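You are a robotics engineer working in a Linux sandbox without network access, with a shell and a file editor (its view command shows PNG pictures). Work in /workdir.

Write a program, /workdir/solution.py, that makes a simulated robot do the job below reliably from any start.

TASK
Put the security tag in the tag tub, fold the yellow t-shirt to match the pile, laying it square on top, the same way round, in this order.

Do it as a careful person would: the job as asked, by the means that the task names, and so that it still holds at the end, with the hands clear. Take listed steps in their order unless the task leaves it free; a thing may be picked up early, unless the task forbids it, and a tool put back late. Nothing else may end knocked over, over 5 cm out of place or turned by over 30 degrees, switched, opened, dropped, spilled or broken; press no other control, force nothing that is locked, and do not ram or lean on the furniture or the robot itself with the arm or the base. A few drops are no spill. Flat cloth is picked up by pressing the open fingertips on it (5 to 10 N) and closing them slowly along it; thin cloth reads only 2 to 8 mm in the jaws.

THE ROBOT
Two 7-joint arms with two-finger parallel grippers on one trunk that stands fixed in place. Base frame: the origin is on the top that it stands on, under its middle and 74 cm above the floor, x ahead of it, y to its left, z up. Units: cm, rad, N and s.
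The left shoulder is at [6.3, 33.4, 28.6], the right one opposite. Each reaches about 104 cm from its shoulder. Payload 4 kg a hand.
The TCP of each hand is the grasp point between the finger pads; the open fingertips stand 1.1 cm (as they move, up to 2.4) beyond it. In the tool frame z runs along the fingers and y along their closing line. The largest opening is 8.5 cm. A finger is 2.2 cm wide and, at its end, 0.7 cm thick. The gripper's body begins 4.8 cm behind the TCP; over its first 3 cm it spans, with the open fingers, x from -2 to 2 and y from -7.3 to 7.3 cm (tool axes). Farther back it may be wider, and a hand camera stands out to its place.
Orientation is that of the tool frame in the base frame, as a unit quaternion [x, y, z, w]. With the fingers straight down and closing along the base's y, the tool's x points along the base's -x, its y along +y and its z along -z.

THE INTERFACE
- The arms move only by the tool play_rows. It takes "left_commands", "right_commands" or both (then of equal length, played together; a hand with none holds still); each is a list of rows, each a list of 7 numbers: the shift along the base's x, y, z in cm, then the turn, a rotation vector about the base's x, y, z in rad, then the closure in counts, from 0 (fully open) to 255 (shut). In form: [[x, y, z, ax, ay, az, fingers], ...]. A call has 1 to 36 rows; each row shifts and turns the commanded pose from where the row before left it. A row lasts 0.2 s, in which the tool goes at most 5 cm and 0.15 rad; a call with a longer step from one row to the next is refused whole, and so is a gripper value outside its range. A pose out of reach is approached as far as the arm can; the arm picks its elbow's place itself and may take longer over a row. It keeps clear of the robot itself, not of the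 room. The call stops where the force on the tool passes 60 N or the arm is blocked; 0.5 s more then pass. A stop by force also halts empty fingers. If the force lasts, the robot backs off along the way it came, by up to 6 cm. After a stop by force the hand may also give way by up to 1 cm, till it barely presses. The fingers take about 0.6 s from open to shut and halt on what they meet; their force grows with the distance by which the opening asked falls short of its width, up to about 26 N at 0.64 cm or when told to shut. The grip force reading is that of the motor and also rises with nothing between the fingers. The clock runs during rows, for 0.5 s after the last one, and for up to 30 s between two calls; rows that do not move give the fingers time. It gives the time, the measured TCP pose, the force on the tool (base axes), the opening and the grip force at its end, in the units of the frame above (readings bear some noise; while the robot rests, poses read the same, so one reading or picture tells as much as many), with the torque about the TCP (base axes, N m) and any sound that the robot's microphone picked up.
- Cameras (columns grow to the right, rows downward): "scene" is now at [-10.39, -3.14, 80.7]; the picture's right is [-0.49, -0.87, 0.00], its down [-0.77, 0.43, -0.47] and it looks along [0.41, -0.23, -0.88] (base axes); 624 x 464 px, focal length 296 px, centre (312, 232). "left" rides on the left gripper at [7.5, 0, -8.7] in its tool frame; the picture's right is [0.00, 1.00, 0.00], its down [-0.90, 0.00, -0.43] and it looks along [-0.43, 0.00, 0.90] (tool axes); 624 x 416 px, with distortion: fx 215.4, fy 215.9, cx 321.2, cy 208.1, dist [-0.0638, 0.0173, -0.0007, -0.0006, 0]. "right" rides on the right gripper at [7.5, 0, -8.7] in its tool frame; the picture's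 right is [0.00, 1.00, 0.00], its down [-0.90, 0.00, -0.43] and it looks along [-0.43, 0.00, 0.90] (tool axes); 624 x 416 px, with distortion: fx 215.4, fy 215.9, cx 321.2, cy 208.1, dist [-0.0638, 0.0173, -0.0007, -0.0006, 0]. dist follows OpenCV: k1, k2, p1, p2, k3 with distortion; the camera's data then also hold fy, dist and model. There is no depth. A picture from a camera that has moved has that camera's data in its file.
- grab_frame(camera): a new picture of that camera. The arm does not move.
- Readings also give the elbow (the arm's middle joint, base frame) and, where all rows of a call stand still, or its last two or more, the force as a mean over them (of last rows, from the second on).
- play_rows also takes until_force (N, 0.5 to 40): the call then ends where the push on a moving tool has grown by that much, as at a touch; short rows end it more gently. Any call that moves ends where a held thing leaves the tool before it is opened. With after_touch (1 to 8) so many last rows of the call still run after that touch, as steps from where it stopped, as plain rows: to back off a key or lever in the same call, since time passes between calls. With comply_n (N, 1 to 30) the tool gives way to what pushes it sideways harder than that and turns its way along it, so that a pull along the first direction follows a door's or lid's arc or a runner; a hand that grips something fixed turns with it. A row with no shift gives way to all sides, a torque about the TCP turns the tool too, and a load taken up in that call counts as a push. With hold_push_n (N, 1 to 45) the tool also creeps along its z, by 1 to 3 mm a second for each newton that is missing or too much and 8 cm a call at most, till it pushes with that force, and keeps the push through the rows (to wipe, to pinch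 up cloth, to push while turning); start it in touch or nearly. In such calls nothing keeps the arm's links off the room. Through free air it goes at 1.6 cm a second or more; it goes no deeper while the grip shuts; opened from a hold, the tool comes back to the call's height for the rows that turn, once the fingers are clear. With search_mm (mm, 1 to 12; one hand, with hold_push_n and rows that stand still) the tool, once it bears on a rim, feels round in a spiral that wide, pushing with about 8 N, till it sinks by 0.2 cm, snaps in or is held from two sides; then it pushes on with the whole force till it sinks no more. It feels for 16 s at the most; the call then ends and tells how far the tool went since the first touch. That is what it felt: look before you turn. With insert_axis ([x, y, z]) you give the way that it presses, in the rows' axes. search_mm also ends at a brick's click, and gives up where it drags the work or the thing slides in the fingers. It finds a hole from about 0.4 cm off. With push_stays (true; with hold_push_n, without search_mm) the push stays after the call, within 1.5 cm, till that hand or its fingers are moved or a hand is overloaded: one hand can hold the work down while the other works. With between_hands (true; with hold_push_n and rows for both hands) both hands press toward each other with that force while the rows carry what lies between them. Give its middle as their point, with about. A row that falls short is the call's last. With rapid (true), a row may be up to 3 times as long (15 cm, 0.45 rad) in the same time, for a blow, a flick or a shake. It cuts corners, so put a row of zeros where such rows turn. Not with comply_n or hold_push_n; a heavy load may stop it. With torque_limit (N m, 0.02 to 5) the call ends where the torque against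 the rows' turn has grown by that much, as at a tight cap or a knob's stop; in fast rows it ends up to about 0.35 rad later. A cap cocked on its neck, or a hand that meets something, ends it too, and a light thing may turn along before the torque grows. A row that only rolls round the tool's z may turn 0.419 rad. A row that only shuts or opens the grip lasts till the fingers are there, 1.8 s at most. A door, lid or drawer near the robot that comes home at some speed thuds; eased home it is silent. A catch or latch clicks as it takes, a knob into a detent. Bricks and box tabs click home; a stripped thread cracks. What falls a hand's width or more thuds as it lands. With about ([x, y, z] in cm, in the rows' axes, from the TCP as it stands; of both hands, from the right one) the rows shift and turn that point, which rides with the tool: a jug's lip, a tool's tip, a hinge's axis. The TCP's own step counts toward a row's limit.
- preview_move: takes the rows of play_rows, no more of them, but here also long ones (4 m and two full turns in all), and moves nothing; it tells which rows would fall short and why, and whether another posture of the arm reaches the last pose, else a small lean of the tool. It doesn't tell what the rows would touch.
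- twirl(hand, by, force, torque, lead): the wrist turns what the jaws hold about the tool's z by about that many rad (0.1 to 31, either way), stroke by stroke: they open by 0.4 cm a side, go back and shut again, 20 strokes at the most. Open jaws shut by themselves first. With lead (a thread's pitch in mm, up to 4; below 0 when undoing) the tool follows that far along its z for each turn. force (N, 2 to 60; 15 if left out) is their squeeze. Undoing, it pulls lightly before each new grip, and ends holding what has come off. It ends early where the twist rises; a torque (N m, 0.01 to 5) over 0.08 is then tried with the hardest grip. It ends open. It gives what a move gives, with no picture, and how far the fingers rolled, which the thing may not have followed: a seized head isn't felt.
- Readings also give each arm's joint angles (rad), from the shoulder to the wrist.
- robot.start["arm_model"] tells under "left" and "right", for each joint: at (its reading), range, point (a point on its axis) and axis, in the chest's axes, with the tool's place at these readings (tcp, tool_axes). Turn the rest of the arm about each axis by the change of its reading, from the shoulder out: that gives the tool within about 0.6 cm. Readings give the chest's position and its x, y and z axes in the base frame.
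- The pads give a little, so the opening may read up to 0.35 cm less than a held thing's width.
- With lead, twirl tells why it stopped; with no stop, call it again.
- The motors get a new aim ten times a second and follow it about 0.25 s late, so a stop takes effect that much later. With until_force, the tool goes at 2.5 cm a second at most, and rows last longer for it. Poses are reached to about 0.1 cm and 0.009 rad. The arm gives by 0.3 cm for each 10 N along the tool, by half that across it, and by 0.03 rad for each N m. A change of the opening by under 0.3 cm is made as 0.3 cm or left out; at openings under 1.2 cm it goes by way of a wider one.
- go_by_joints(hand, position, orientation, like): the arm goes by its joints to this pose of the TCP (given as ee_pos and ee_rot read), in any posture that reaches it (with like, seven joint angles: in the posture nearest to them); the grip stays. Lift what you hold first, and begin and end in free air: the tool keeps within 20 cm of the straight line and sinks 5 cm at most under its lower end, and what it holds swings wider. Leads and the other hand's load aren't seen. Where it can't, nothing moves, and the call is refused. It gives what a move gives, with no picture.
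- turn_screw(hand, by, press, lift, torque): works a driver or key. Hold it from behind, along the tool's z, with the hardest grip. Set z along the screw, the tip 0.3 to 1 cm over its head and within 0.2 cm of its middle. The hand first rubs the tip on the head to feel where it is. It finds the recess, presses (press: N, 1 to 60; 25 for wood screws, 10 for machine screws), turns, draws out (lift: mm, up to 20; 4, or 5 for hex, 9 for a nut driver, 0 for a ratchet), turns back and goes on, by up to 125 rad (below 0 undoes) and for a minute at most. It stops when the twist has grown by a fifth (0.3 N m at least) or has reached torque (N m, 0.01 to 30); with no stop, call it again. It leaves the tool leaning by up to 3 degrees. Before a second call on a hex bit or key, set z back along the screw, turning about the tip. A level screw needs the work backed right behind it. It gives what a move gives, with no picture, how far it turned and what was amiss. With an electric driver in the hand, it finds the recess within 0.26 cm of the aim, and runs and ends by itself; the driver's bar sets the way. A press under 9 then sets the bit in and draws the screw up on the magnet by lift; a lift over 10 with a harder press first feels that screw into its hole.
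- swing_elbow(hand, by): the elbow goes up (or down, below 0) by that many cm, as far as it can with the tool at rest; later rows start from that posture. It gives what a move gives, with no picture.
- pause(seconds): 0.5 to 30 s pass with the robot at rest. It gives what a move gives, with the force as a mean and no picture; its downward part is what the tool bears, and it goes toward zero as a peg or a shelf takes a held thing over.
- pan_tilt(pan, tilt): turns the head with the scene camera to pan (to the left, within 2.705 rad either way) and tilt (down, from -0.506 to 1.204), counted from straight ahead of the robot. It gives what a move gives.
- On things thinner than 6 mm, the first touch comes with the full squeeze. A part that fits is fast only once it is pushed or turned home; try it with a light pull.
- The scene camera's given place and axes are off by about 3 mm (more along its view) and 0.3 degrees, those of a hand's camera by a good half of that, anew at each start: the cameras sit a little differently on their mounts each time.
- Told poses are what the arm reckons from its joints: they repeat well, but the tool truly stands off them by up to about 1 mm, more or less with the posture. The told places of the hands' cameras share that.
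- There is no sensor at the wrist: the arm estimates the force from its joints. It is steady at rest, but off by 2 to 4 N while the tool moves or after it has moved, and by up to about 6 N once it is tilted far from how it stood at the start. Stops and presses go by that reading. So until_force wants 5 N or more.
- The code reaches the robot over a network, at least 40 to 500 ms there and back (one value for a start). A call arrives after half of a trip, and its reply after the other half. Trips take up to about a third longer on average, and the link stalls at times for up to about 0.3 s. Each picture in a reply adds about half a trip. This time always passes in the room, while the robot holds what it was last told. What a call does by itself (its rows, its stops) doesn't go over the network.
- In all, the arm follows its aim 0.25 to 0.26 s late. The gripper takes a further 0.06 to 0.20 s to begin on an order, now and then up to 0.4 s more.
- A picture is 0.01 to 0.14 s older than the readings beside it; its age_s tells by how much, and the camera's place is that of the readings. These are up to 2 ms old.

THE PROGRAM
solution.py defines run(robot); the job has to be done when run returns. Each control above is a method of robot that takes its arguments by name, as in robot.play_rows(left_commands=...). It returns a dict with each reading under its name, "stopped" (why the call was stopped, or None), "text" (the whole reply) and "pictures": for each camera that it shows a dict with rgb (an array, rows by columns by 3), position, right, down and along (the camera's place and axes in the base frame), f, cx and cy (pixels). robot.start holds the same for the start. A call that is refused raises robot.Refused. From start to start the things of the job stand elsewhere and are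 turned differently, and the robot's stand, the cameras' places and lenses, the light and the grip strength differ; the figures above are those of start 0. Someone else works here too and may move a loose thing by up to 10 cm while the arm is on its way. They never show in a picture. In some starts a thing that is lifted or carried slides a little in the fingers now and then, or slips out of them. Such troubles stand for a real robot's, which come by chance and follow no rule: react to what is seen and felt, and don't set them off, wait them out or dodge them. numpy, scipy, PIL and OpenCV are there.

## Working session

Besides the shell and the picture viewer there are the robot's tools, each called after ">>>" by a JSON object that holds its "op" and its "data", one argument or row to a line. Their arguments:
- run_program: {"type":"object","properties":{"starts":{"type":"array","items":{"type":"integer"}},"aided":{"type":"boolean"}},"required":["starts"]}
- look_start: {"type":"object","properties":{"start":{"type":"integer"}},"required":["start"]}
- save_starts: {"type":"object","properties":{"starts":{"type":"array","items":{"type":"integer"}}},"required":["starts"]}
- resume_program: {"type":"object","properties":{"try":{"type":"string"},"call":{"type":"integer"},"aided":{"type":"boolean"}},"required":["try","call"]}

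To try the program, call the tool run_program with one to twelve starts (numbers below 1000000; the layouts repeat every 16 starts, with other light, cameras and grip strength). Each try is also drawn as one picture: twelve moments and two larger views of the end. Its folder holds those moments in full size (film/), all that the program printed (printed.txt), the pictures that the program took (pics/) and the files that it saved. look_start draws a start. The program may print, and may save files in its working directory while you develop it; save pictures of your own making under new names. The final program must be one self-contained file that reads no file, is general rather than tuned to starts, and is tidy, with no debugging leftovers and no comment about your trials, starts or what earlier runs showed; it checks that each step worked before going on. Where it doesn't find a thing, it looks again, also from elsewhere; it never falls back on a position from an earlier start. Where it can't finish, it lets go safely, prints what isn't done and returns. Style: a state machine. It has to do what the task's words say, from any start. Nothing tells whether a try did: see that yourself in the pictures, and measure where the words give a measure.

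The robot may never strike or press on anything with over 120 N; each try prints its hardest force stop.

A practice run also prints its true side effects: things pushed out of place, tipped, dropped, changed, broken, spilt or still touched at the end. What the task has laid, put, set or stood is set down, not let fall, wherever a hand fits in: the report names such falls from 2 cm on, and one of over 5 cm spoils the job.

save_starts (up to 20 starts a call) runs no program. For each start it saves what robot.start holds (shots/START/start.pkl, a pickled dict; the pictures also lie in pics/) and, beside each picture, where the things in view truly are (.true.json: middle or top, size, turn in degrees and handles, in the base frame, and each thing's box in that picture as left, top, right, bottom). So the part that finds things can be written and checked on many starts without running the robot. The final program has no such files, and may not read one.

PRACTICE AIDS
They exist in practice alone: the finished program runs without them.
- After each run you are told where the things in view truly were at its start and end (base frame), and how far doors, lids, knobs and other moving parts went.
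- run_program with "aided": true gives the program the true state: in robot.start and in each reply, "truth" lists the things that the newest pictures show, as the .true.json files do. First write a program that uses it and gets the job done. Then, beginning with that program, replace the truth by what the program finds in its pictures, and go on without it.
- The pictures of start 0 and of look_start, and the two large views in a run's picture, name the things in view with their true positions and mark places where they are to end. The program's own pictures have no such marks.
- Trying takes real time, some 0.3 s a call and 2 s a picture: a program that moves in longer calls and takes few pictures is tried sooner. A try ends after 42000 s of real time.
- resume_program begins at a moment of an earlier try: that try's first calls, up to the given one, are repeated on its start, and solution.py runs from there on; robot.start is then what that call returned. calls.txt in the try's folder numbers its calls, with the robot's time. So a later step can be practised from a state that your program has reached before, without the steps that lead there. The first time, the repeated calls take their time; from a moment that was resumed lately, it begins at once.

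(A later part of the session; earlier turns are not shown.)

View /workdir/v/m.png

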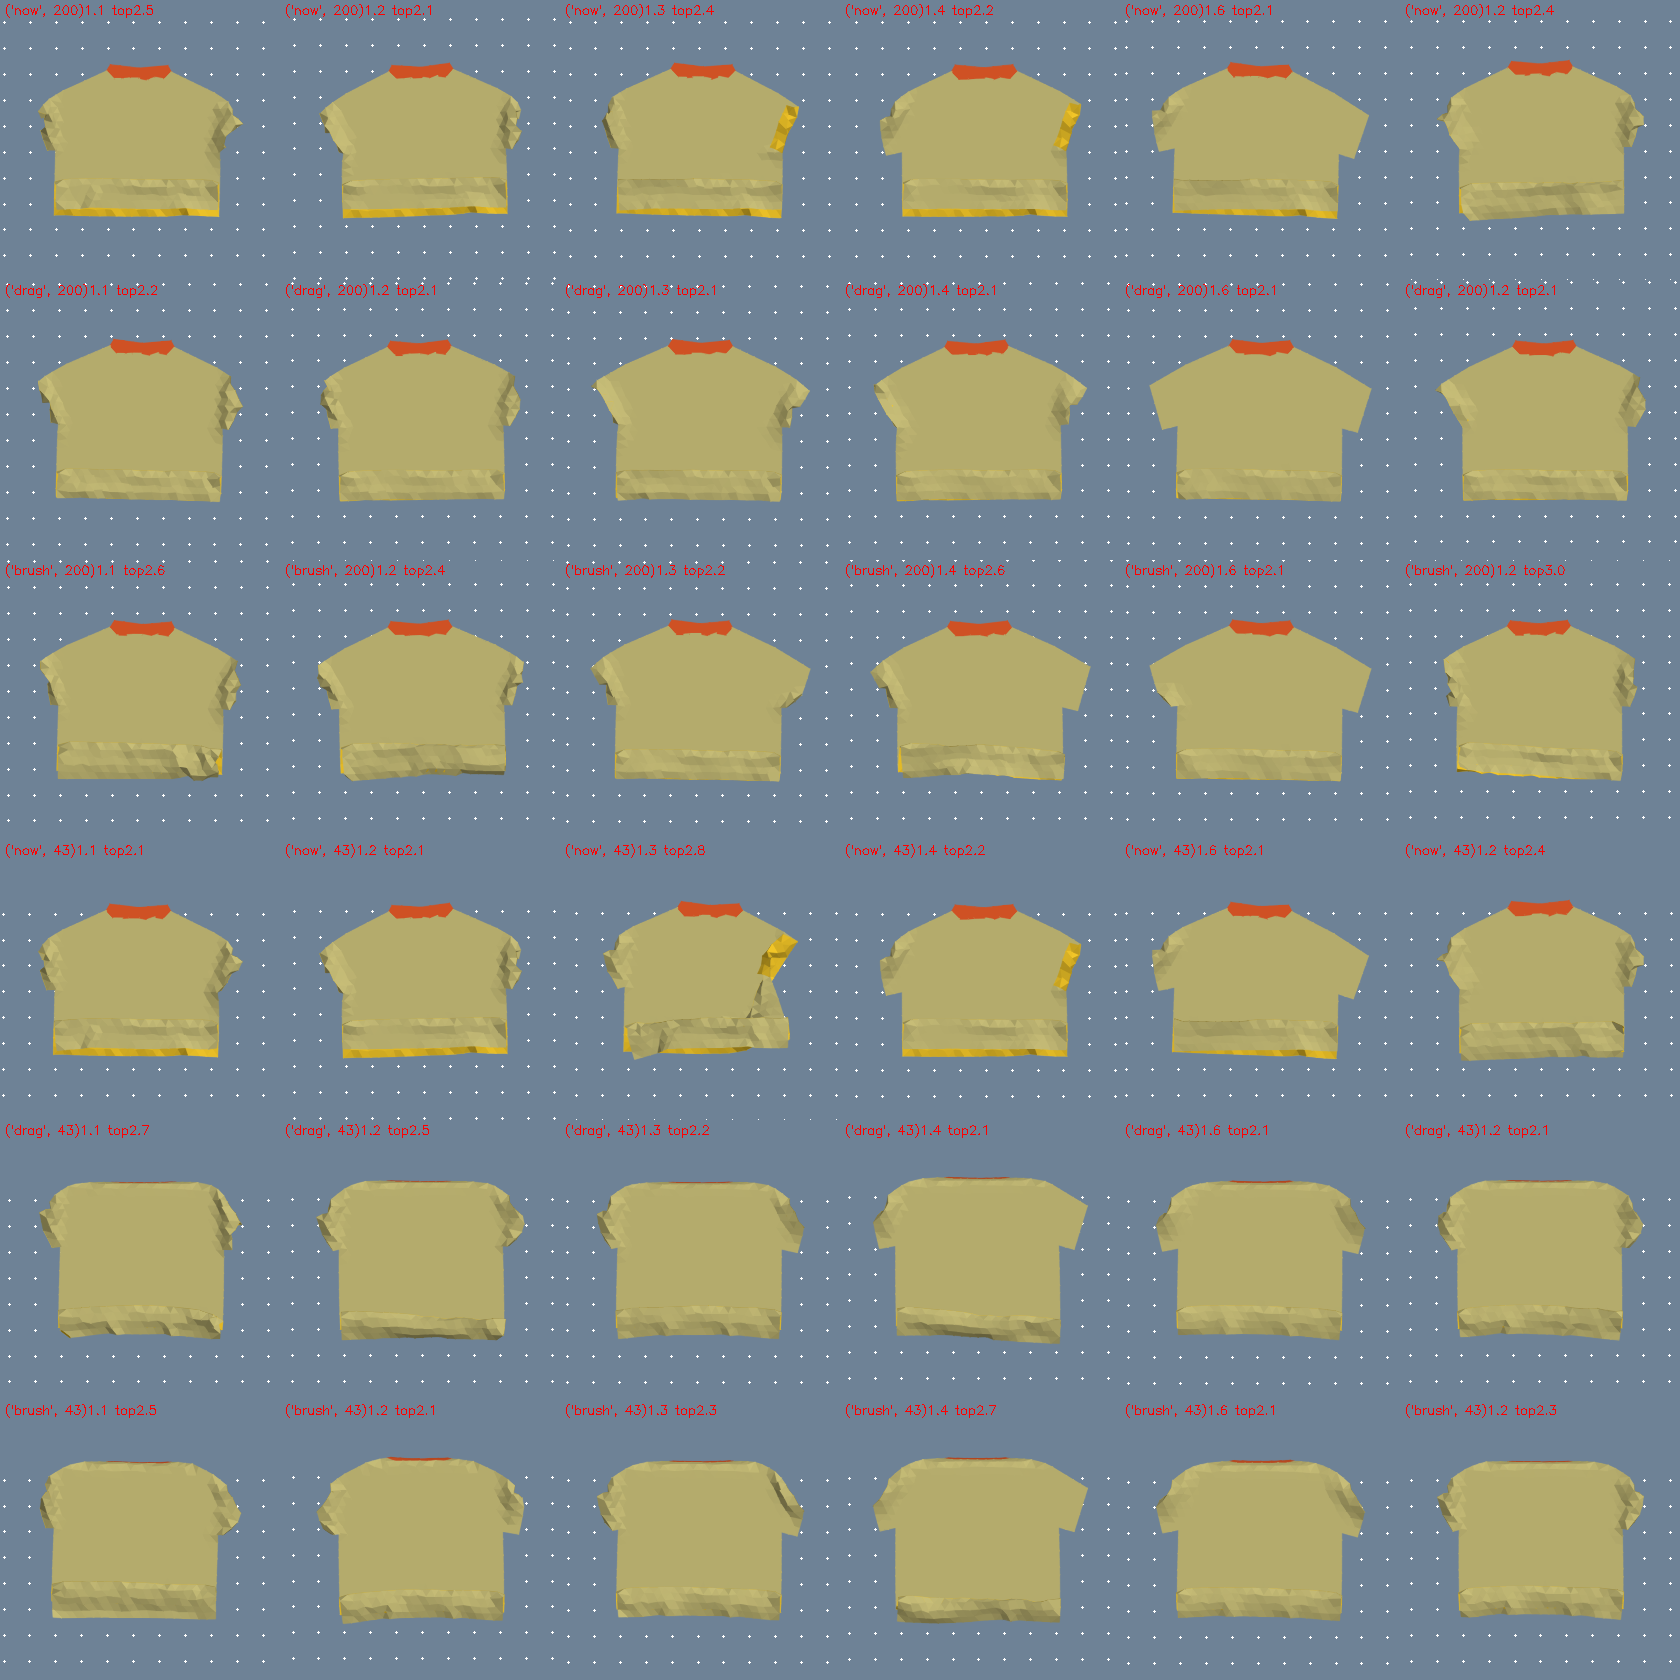

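```bash
cd /workdir; ls; wc -l src/*.py sur/*.py dev/*.py; cat src/a_base.py
```

```text
cam.py
crop.py
dev
hangv.py
mk.sh
mont.py
ov.py
pics
runs
shots
solution.py
src
stage.py
start0
sur
v
   363 src/a_base.py
   229 src/b_see.py
   563 src/c_job.py
   146 sur/cloth.py
    24 sur/lib.py
    10 sur/t1.py
    19 sur/t2.py
    27 sur/t3.py
    53 sur/t4.py
    18 sur/t5.py
    16 dev/d1.py
     2 dev/d2.py
    18 dev/e1.py
    14 dev/e2.py
    18 dev/e3.py
    12 dev/e4.py
    33 dev/e5.py
    50 dev/e6.py
   139 dev/e7.py
   157 dev/e8.py
    13 dev/e9.py
   165 dev/lib0.py
   179 dev/lib1.py
     9 dev/mkvar.py
    73 dev/mock.py
    76 dev/spy.py
    26 dev/t_heap.py
    34 dev/t_see.py
  2486 total
"""Puts the security tag in its tub, then folds the t-shirt and lays it on the pile.

Lengths are in cm and angles in degrees, in the base frame. A hand's pose is told by the place of
its closed fingertips, its yaw (the way along the width of the pads, at right angles to the closing
line) and its lean (the way in which the fingers point away from straight down).
"""
from collections import Counter
from dataclasses import dataclass

import cv2
import numpy as np
from scipy.optimize import least_squares
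from scipy.spatial.transform import Rotation

HANDS = ('left', 'right')
SIDE = {'left': 1, 'right': -1}
OTHER = {'left': 'right', 'right': 'left'}
ACROSS = np.array([0.0, 1.0])

# The robot.
SHOULDER = {hand: np.array([6.0, 33.0 * SIDE[hand], 28.6]) for hand in HANDS}
TIP = 2.4                       # closed fingertips beyond the TCP
WRIST = 33.35                   # wrist centre behind the closed fingertips
UPPER_ARM, FOREARM = 42.1, 31.4
SPAN = (26.5, 70.0)             # usable distance from shoulder to wrist
CAMERA = (7.5, 0.0, -11.1)      # a hand's camera, from the closed fingertips
TWIST = 122.0                   # usable yaw to either side of the wrist's middle
MAST_RADIUS, ARM_RADIUS = 5.5, 5.5
# Balls (x, y, z from the fingertips, radius) that cover hand, camera and wrist.
HAND_BALLS = np.array([[0, 4.5, -7, 2.3], [0, -4.5, -7, 2.3], [0, 0, -13, 4.5], [7.5, 0, -11, 2.8],
                       [-6, 0, -12, 2.0], [0, 0, -20, 4.7], [5.5, 0, -20, 3.5], [0, 0, -27, 4.7]])

# The things: the corners of one half of the outline, along and across, and the height.
TAG_SHAPE = ([(-2.7, 1.0), (2.7, 1.0)], 1.5)
TUB_SHAPE = ([(-5.4, 4.6), (-4.6, 5.4), (4.6, 5.4), (5.4, 4.6)], 5.0)
PILE_SHAPE = ([(-10.3, 7.4), (-9.4, 8.3), (8.6, 8.5), (10.9, 4.9)], 6.3)
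PILE_LENGTH, PILE_WIDTH, PILE_TOP = 21.0, 17.0, PILE_SHAPE[1]


class Trouble(Exception):
    """A move did not end where it was meant to."""


# ---------------------------------------------------------------- geometry

def wrap(angle):
    return (angle + 180.0) % 360.0 - 180.0


def unit(angle):
    return np.stack([np.cos(np.radians(angle)), np.sin(np.radians(angle))], -1)


def heading(vector):
    vector = np.asarray(vector)
    return np.degrees(np.arctan2(vector[..., 1], vector[..., 0]))


def norm(vector):
    return np.linalg.norm(vector, axis=-1)


def excess(value):
    return np.maximum(value, 0.0)


def tilting(lean):
    lean = np.radians(lean)
    return Rotation.from_rotvec(np.stack([lean[..., 1], -lean[..., 0], 0 * lean[..., 0]], -1))


def orientation(yaw, lean):
    return tilting(lean) * Rotation.from_euler('z', yaw, degrees=True) * Rotation.from_quat([0, 1, 0, 0])


def yaw_and_lean(rotation):
    axis = rotation.apply([0, 0, 1])
    lean = unit(heading(axis)) * np.degrees(np.arccos(np.clip(-axis[2], -1, 1)))
    return np.degrees((orientation(0, lean).inv() * rotation).as_rotvec()[2]) * -1, lean


def finger_axis(lean):
    lean = np.radians(lean)
    angle = norm(lean)[..., None]
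    return np.concatenate([lean * np.sinc(angle / np.pi), -np.cos(angle)], -1)


def closure(opening):
    """Gripper counts for an opening; 0 shuts with full force."""
    if opening <= 0:
        return 255
    return float(np.interp(opening, [0, 2.7, 4.5, 5.2, 8.5], [228, 172, 120, 100, 0]))


def shortening(opening):
    """How far the fingertips draw back as they open."""
    return float(np.interp(opening, [0, 2, 3.5, 5.2, 7, 8.5], [0, 0.02, 0.1, 0.3, 0.75, 1.3]))


# ---------------------------------------------------------------- reach

LEANS = np.array([(a, b) for a in range(-72, 73, 2) for b in range(-72, 73, 2) if np.hypot(a, b) <= 72], float)


def middle_yaw(hand, tip, lean):
    """The yaw at which the last joint stands in the middle of its range."""
    wrist = np.asarray(tip[:3], float) - WRIST * finger_axis(lean)
    return heading(wrist - SHOULDER[hand]) + 180.0


def strain(hand, tip, leans, roomy=False):
    """For each lean, by how much the arm would be out of reach or too near to the robot itself.

    With `roomy` the upper arm also keeps from standing upright, where the arm may change its posture.
    """
    shoulder = SHOULDER[hand]
    axes = finger_axis(leans)
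    wrists = tip - WRIST * axes
    span = norm(wrists - shoulder)
    total = excess(SPAN[0] - span) + excess(span - SPAN[1])
    if roomy:
        total += excess(FOREARM + 5 - norm(wrists - shoulder - (0, 0, UPPER_ARM)))
    for back, radius in ((6, 4), (12, 6), (20, 6), (27, 5), (WRIST, 5.5)):
        spots = tip - back * axes
        own = np.hypot(norm(spots[:, :2] - shoulder[:2]), excess(spots[:, 2] - 33))
        other = norm(spots[:, :2] - SHOULDER[OTHER[hand]][:2])
        total += excess(radius + MAST_RADIUS + 0.5 - norm(spots[:, :2]))
        total += excess(radius + ARM_RADIUS + 0.5 - own) + excess(radius + ARM_RADIUS + 2 - other)
    arm = wrists[:, :2] - shoulder[:2]
    share = np.clip(-(arm @ shoulder[:2]) / np.maximum(norm(arm) ** 2, 1e-6), 0, 1)
    total += excess(2 * MAST_RADIUS - norm(shoulder[:2] + share[:, None] * arm))
    return total + 20 * ((wrists[:, 0] < shoulder[0]) & (wrists[:, 1] * SIDE[hand] < 0))


def reachable_lean(hand, tip, wish=(0, 0), stiff=None, roomy=False):
    """The lean nearest to the wish that the arm can take; changes along the heading `stiff` count more."""
    wish = np.asarray(wish, float)
    leans = np.vstack([wish, LEANS])
    cost = norm(leans - wish) + 40 * strain(hand, np.asarray(tip[:3], float), leans, roomy)
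    if stiff is not None:
        cost += 3 * np.abs((leans - wish) @ unit(stiff))
    return leans[np.argmin(cost)]


def easier_yaw(hand, tip, yaw, lean=None):
    """Of a yaw and its opposite, the one that twists the wrist less."""
    middle = middle_yaw(hand, tip, reachable_lean(hand, tip) if lean is None else lean)
    return middle + wrap(2 * (yaw - middle)) / 2


def plan_grip(hand, tip, yaws, posts=()):
    """The cheapest (cost, yaw, lean) for the fingertips at `tip`, clear of posts (xy, radius, height)."""
    tip = np.asarray(tip, float)
    posts = [((0, 0), MAST_RADIUS, 99), *((SHOULDER[h][:2], ARM_RADIUS, 35) for h in HANDS), *posts]
    leans = LEANS[norm(LEANS) <= 52]
    base = norm(leans) + 40 * strain(hand, tip, leans)
    middle = middle_yaw(hand, tip, leans)
    plans = []
    for yaw in yaws:
        twist = np.abs(wrap(yaw - middle))
        cost = base + 2 * np.abs(leans @ unit(yaw + 90)) + 0.05 * twist + 3 * excess(twist - TWIST)
        balls = tip + np.einsum('nij,kj->nki', orientation(yaw, leans).as_matrix(), HAND_BALLS[:, :3])
        radii = HAND_BALLS[:, 3] + 1.0
        cost += 20 * excess(radii - balls[..., 2]).sum(1)
        for centre, radius, height in posts:
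            gap = np.hypot(excess(norm(balls[..., :2] - centre) - radius), excess(balls[..., 2] - height))
            cost += 20 * excess(radii - gap).sum(1)
        plans.append((cost.min(), yaw, leans[np.argmin(cost)]))
    return min(plans, key=lambda plan: plan[0])


def doorway(hand, state):
    """The nearest state in front of the mast and the arms' bases, where a hand has room to turn."""
    state = state.copy()
    if state[0] < 22:
        out = state[1] * SIDE[hand]
        limit = 16 + 2 * excess(state[0] - 8)
        out = max(out, 56) if out > 33 else np.clip(out, -limit, limit)
        state[:2] = 32 if 0 < out < 33 else 24, out * SIDE[hand]
    return state


def route(hand, start, end):
    """States that lead over the things, on an arc round the shoulder."""
    lifted = [np.array([*state[:2], max(state[2], 15), *state[3:]]) for state in (start, end)]
    if norm(end[:2] - start[:2]) < 12 and abs(end[3] - start[3]) < 20:
        return [start, lifted[0], *[lifted[1]] * 10, end]
    pivot = SHOULDER[hand][:2]
    first, last = (doorway(hand, state) for state in lifted)
    polar = np.array([(norm(state[:2] - pivot), heading(state[:2] - pivot)) for state in (first, last)])
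    arc = []
    for share in np.linspace(0, 1, 5):
        state = first + share * (last - first)
        radius, bearing = polar[0] + share * (polar[1] - polar[0])
        bulge = min(1.0, norm(last[:2] - first[:2]) * min(share, 1 - share) / 12)
        state[:2] = pivot + (radius + bulge * (np.clip(radius, 40, 46) - radius)) * unit(bearing)
        state[4:6] = reachable_lean(hand, state, state[4:6], roomy=True)
        middle = middle_yaw(hand, state, state[4:6])
        state[3] = middle + np.clip(state[3] - middle, -TWIST - 20, TWIST + 20)
        arc.append(state)
    out, back = np.linspace(lifted[0], arc[0], 4)[1:-1], np.linspace(arc[-1], lifted[1], 4)[1:-1]
    for state in (*out, *back):
        state[4:6] = reachable_lean(hand, state, state[4:6])
    return [start, lifted[0], *out, *arc, *back, lifted[1], end]


# ---------------------------------------------------------------- motion

@dataclass
class To:
    """A waypoint; what is left out stays as it is. The lean is a wish unless `exact` is set."""
    at: object = None
    z: float = None
    by: object = None
    yaw: float = None
    lean: object = None
    opening: float = None
    exact: bool = False


class Arms:
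    """Moves the hands along waypoints. A state is [x, y, z, yaw, lean x, lean y, closure]."""

    def __init__(self, robot):
        self.robot = robot
        self.reading = dict(robot.start)
        self.state, self.wish = {}, {}
        for hand in HANDS:
            gripping = self.reading[hand + '_finger_force'] > 15
            self.state[hand] = np.array([*self.pose(hand), closure(0 if gripping else self.opening(hand))])
            self.wish[hand] = self.state[hand][4:6].copy()

    def call(self, control, **arguments):
        reply = getattr(self.robot, control)(**arguments)
        self.reading.update(reply)
        return reply

    def opening(self, hand):
        return self.reading[hand + '_grip_width']

    def tip(self, hand):
        return self.state[hand][:3].copy()

    def yaw(self, hand):
        return self.state[hand][3]

    def lean(self, hand):
        return self.state[hand][4:6].copy()

    def pose(self, hand):
        """The measured pose, with the yaw counted on as far as the wrist is wound."""
        yaw, lean = yaw_and_lean(Rotation.from_quat(self.reading[hand + '_ee_rot']))
        tip = np.array(self.reading[hand + '_ee_pos']) + TIP * finger_axis(lean)
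        wound = middle_yaw(hand, tip, lean) - SIDE[hand] * np.degrees(self.reading[hand + '_joint angles'][6])
        return np.array([*tip, wound + wrap(yaw - wound), *lean])

    def targets(self, hand, waypoints):
        states = [self.state[hand].copy()]
        for point in waypoints:
            state = states[-1].copy()
            if point.at is not None:
                state[:len(point.at)] = point.at
            if point.z is not None:
                state[2] = point.z
            if point.by is not None:
                state[:3] += point.by
            if point.lean is not None:
                state[4:6] = self.wish[hand] = np.array(point.lean, float)
            if not point.exact:
                state[4:6] = reachable_lean(hand, state, self.wish[hand])
            if point.yaw is not None:
                middle = middle_yaw(hand, state, state[4:6])
                state[3] = middle + wrap(point.yaw - middle)
            if point.opening is not None:
                state[6] = closure(point.opening)
            states.append(state)
        return states

    @staticmethod
    def rows(states):
        turns = [orientation(state[3], state[4:6]) for state in states]
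        places = [state[:3] - TIP * finger_axis(state[4:6]) for state in states]
        return [[*map(float, places[i] - places[i - 1]), *map(float, (turns[i] * turns[i - 1].inv()).as_rotvec()),
                 int(round(states[i][6]))] for i in range(1, len(states))]

    def move(self, paths, **settings):
        """Plays the hands' waypoints together."""
        self.follow({hand: self.targets(hand, path) for hand, path in paths.items()}, **settings)

    def follow(self, targets, step=4.5, least=1, **options):
        """Plays the hands' states together, with at most `step` cm a row and at least `least` rows a leg."""
        legs = max(map(len, targets.values())) - 1
        steps, counts = np.broadcast_to(step, legs), np.broadcast_to(least, legs)
        tracks = {hand: [states[0]] for hand, states in targets.items()}
        for leg in range(legs):
            ends = {hand: (states[min(leg, len(states) - 1)], states[min(leg + 1, len(states) - 1)])
                    for hand, states in targets.items()}
            count = max(counts[leg], *(int(np.ceil(max(norm(b[:3] - a[:3]) / steps[leg], norm(b[3:6] - a[3:6]) / 8.4,
                                                       abs(b[6] - a[6]) / 255) - 1e-6))
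                                       for a, b in ends.values()))
            while count:
                parts = {hand: list(np.linspace(a, b, count + 1)) for hand, (a, b) in ends.items()}
                if all(norm(row[:3]) < 4.95 and norm(row[3:6]) < 0.149
                       for part in parts.values() for row in self.rows(part)):
                    for hand, part in parts.items():
                        tracks[hand] += part[1:]
                    break
                count += 1
        total = max(map(len, tracks.values())) - 1
        for first in range(0, total, 36):
            self.play({hand: track[first:first + 37] for hand, track in tracks.items()}, options)

    def play(self, tracks, options):
        reply = self.call('play_rows', **{hand + '_commands': self.rows(track) for hand, track in tracks.items()},
                          **options)
        misses = []
        for hand, track in tracks.items():
            state, pose = track[-1].copy(), self.pose(hand)
            miss = norm(state[:3] - pose[:3])
            pressing = norm(self.reading[hand + '_force']) > 4
            if reply['stopped'] or miss > (1.5 if pressing else 0.4):
                state[:6] = pose
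            self.state[hand] = state
            misses.append(miss)
        if max(misses) > 2.5 or (reply['stopped'] and 'until_force' not in options):
            raise Trouble(reply['stopped'] or f'a hand stopped {max(misses):.1f} cm short')

    def go(self, hand, *waypoints, **settings):
        self.move({hand: waypoints}, **settings)

    def travel(self, goals):
        """Takes hands through free air to their goals, and leaves the arms in the plain elbow-up posture."""
        routes = {hand: route(hand, *self.targets(hand, [goal])) for hand, goal in goals.items()}
        try:
            self.follow(routes, step=4.9, least=0)
        except Trouble as trouble:
            print(f'going by the joints, since {trouble}')
        for hand, states in routes.items():
            self.settle(hand, states[-1])

    def settle(self, hand, state):
        """Goes to a state by the joints, unless the arm stands there in the plain posture."""
        middle = middle_yaw(hand, state, state[4:6])
        plain = -SIDE[hand] * np.radians([middle - 180, 0, 0, 0, 0, 0, state[3] - middle]) + (0, 0.4, 0, 1.6, 0, 1.1, 0)
        joints = self.reading[hand + '_joint angles']
        arrived = norm(self.tip(hand) - state[:3]) < 1.5 and abs(self.yaw(hand) - state[3]) < 5
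        if arrived and max(abs(joints[i] - plain[i]) for i in (0, 2)) < 1.5 and abs(joints[4]) < 2.0:
            return
        if not arrived and self.tip(hand)[2] < 12:
            self.go(hand, To(z=15, exact=True))
        try:
            self.call('go_by_joints', hand=hand, like=[float(v) for v in plain],
                      position=[float(v) for v in state[:3] - TIP * finger_axis(state[4:6])],
                      orientation=[float(v) for v in orientation(state[3], state[4:6]).as_quat()])
        except self.robot.Refused:
            if not arrived:
                raise
        self.state[hand][:6] = self.pose(hand)

    def look(self, camera, height=0.0):
        return View(self.call('grab_frame', camera=camera)['pictures'][camera], height)
```

```bash
cd /workdir; cat src/b_see.py
```

```text
# ---------------------------------------------------------------- seeing

CELL = 0.2
CELLS = np.stack(np.meshgrid(np.arange(-16, 72, CELL), np.arange(-86, 86, CELL), indexing='ij'), -1)


def disc(radius):
    return cv2.getStructuringElement(cv2.MORPH_ELLIPSE, (2 * round(radius / CELL) + 1,) * 2)


def grown(mask, radius):
    return cv2.dilate(mask.astype(np.uint8), disc(radius)) > 0


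def opened(mask, radius):
    return cv2.morphologyEx(mask.astype(np.uint8), cv2.MORPH_OPEN, disc(radius)) > 0


def closed(mask, radius):
    return cv2.morphologyEx(mask.astype(np.uint8), cv2.MORPH_CLOSE, disc(radius)) > 0


def area(mask):
    return np.count_nonzero(mask) * CELL ** 2


def filled(mask, convex=False):
    outlines = cv2.findContours(mask.astype(np.uint8), cv2.RETR_EXTERNAL, cv2.CHAIN_APPROX_SIMPLE)[0]
    if convex and outlines:
        outlines = [cv2.convexHull(np.vstack(outlines))]
    return cv2.drawContours(np.zeros(mask.shape, np.uint8), outlines, -1, 1, cv2.FILLED) > 0


def blobs(mask, smallest, largest=np.inf):
    """The connected parts of a mask whose area lies in a range, the biggest first."""
    _, labels, stats, _ = cv2.connectedComponentsWithStats(mask.astype(np.uint8))
    areas = stats[:, cv2.CC_STAT_AREA] * CELL ** 2
    return [labels == i for i in np.argsort(-areas) if i and smallest <= areas[i] <= largest]


def near(centre, radius):
    return norm(CELLS - np.asarray(centre)[:2]) <= radius


class View:
    """A picture cast onto a level plane, sorted into the colours of the things."""

    def __init__(self, picture, height=0.0):
        self.picture, self.height = picture, height
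        self.eye = np.array(picture['position'], float)
        rays = np.dstack([CELLS, np.full(CELLS.shape[:2], height)]) - self.eye
        depth = rays @ np.array(picture['along'])
        x, y = (rays @ np.array(picture[axis]) / np.maximum(depth, 1.0) for axis in ('right', 'down'))
        k1, k2, p1, p2, k3 = picture.get('dist', (0, 0, 0, 0, 0))
        square = np.minimum(x * x + y * y, 6.0)
        gain = 1 + k1 * square + k2 * square ** 2 + k3 * square ** 3
        x, y = (x * gain + 2 * p1 * x * y + p2 * (square + 2 * x * x),
                y * gain + 2 * p2 * x * y + p1 * (square + 2 * y * y))
        columns = (picture['cx'] + picture['f'] * x - 0.5).astype(np.float32)
        rows = (picture['cy'] + picture.get('fy', picture['f']) * y - 0.5).astype(np.float32)
        rgb = cv2.GaussianBlur(np.asarray(picture['rgb'], np.float32), (3, 3), 0.6)
        self.rgb = cv2.remap(rgb, columns, rows, cv2.INTER_LINEAR) * (depth > 1.0)[..., None]
        red, green, blue = np.moveaxis(self.rgb, -1, 0) + 1.0
        self.lit = self.rgb.max(-1) > 35
        self.bright = red
        self.blueness = np.log(blue / red)
        self.red = self.lit & (green < 0.6 * red) & (blue < 0.6 * red)
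        self.yellow = self.lit & (blue < 0.52 * red) & (green >= 0.6 * red) & (green < 1.1 * red)
        bluish = self.lit & (self.blueness > -0.05) & (CELLS[..., 0] > 0) & (CELLS[..., 0] < 38)
        self.table_blue = np.median(self.blueness[bluish]) if bluish.any() else 0.15
        self.table = self.lit & (self.blueness > self.table_blue - 0.11)

    def on_table(self, blob):
        """The share of a blob's surroundings that is table."""
        return self.table[grown(blob, 2.0) & ~filled(grown(blob, 1.0))].mean()

    def print_on(self, blob):
        """The blue print that a yellow blob shows."""
        return filled(blob) & self.lit & (self.blueness > 0.1)

    def lowered(self, points, z):
        """Where points that are seen on this plane lie if their height is z."""
        return self.eye[:2] + (points - self.eye[:2]) * (self.eye[2] - z) / (self.eye[2] - self.height)


@dataclass
class Box:
    centre: np.ndarray
    yaw: float
    misfit: float


def fit_box(view, blob, shape, yaws=range(0, 180, 30)):
    """The place at which an upright thing of that shape gives the outline of the blob."""
    half, height = shape
    corners = np.vstack([half, np.array(half) * (1, -1)])
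    ways = unit(np.arange(0, 360, 10))
    seen = (CELLS[blob] @ ways.T).max(0)
    eye = view.eye

    def misfit(pose):
        foot = pose[:2] + corners @ np.array([unit(pose[2]), unit(pose[2] + 90)])
        outline = np.vstack([eye[:2] + (foot - eye[:2]) * (eye[2] - view.height) / (eye[2] - z)
                             for z in (0, height)])
        return (outline @ ways.T).max(0) - seen

    middle = view.lowered(CELLS[blob].mean(0), height / 2)
    best = min((least_squares(misfit, [*middle, yaw], loss='soft_l1', f_scale=0.5, x_scale=[1, 1, 10])
                for yaw in yaws), key=lambda fit: fit.cost)
    return Box(best.x[:2], wrap(best.x[2]), float(np.sqrt(np.mean(best.fun ** 2))))


def best_of(boxes):
    return min((box for box in boxes if box is not None), key=lambda box: box.misfit, default=None)


def find_tub(view):
    shapes = [filled(blob, convex=True) for blob in blobs(closed(view.red, 0.6), 30, 600)]
    return best_of(fit_box(view, shape, TUB_SHAPE) for shape in shapes if view.on_table(shape) > 0.3)


def white_on_table(view):
    """What is both brighter and less blue than the table round it."""
    small = cv2.resize(view.bright, None, fx=0.2, fy=0.2, interpolation=cv2.INTER_AREA)
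    level = cv2.resize(cv2.medianBlur(np.clip(small, 0, 255).astype(np.uint8), 13), view.bright.shape[::-1])
    pale = (view.blueness < view.table_blue - 0.07) & (view.blueness > -0.45)
    return pale & (view.bright > 1.22 * level) & ~grown(view.red | view.yellow, 0.5)


def find_tag(view, within=None):
    """The white blob that is most like the tag: of its outline, bright, and with table all round it."""
    boxes = []
    for blob in blobs(closed(white_on_table(view), 0.4), 6, 45):
        if within is None or within[blob].any():
            contrast = view.bright[blob].mean() / view.bright[grown(blob, 2.0) & ~grown(blob, 1.0)].mean()
            box = fit_box(view, blob, TAG_SHAPE)
            box.misfit += 2 * (1 - view.on_table(blob)) + 2 * excess(1.5 - contrast)
            boxes.append(box)
    return best_of(box for box in boxes if box.misfit < 1.6)


def tub_holds_tag(view):
    for blob in blobs(closed(view.red, 0.6), 30, 600):
        inside = ~grown(~filled(blob, convex=True), 0.8)
        level = np.median(view.bright[blob])
        if blobs(opened(inside & (view.blueness > -0.45) & (view.bright > 0.7 * level), 0.5), 3.5, 40):
            return True
    return False


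def garments(view):
    """The yellow things on the table."""
    return [blob for blob in blobs(opened(closed(view.yellow, 0.4), 0.4), 60) if view.on_table(blob) > 0.25]


def find_pile(view):
    """The pile, with its yaw toward the collar, which lies opposite the print."""
    boxes = []
    for blob in garments(view):
        mark = view.print_on(blob)
        if area(mark) > 6:
            box = fit_box(view, blob, PILE_SHAPE)
            away = box.centre - view.lowered(CELLS[mark].mean(0), PILE_TOP)
            boxes.append(fit_box(view, blob, PILE_SHAPE, heading(away) + np.array([-20, 0, 20])))
    return best_of(boxes)


def find_shirt(view, pile):
    """The biggest yellow thing on the table other than the pile."""
    around = near(pile.centre, 7.0)
    return next((filled(blob) for blob in garments(view) if not blob[around].any()), None)


def find_ends(shirt):
    """The narrow ends that stick out of a heap, the longest first, each as (tip, heading inward)."""
    core = opened(shirt, 4.4)
    depth = cv2.distanceTransform((~core).astype(np.uint8), cv2.DIST_L2, 5) * CELL
    ends = []
    for lobe in blobs(shirt & (depth > 0.5), 1.5):
        points, longest = CELLS[lobe], depth[lobe].max()
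        outer = points[depth[lobe] > 0.6 * longest].mean(0)
        inward = heading(CELLS[shirt & near(outer, 6.0)].mean(0) - outer)
        behind = np.percentile((points - outer) @ unit(inward), 2)
        ends.append((longest * np.sqrt(area(lobe)), outer + behind * unit(inward), inward))
    return [end[1:] for end in sorted(ends, key=lambda end: -end[0])]


def front_edge(view, y):
    """How far ahead the table ends, or the end of the view."""
    band = np.abs(CELLS[0, :, 1] - y) < 25
    clear = view.lit & ~grown(view.yellow | view.red, 1.0)
    profile = np.ma.median(np.ma.masked_array(view.blueness, ~clear)[:, band], axis=1).filled(view.table_blue)
    reach = round(2.0 / CELL)
    fall = np.convolve(profile, [-1] * reach + [1] * reach, 'same') / reach
    xs = CELLS[:, 0, 0]
    fall[(xs < 30) | (xs > xs[-1] - 3)] = 0
    return xs[np.argmax(fall)] if fall.max() > 0.06 else xs[-1]


class Outline:
    """A shirt that lies along the lane: `down` runs from the collar, `across` from the neck's middle."""

    def __init__(self, mask, ahead):
        points = CELLS[mask]
        self.ahead = ahead
        along, across = points @ ahead, points @ ACROSS
        chest = np.median(across[along > along.max() - 12])
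        self.collar = np.percentile(along[np.abs(across - chest) < 5], 99.7)
        neck = across[(along > self.collar - 1.6) & (np.abs(across - chest) < 9)]
        self.middle = (neck.min() + neck.max()) / 2
        self.down, self.across = self.collar - along, across - self.middle

    def spot(self, across, down):
        return self.ahead * (self.collar - down) + ACROSS * (self.middle + across)

    def extreme(self, side, first, last, slant=0.0):
        """The outermost (across, down) on one side between two levels; `slant` favours the collar."""
        band = (self.down > first) & (self.down < last)
        if not band.any():
            return 0.0, first
        score = side * self.across[band] - slant * self.down[band]
        best = score > score.max() - 0.4
        return side * self.across[band][best].mean(), self.down[band][best].mean()

    def top(self, across):
        """The level at which the cloth begins."""
        return self.down[np.abs(self.across - across) < 0.8].min(initial=20.0)
```

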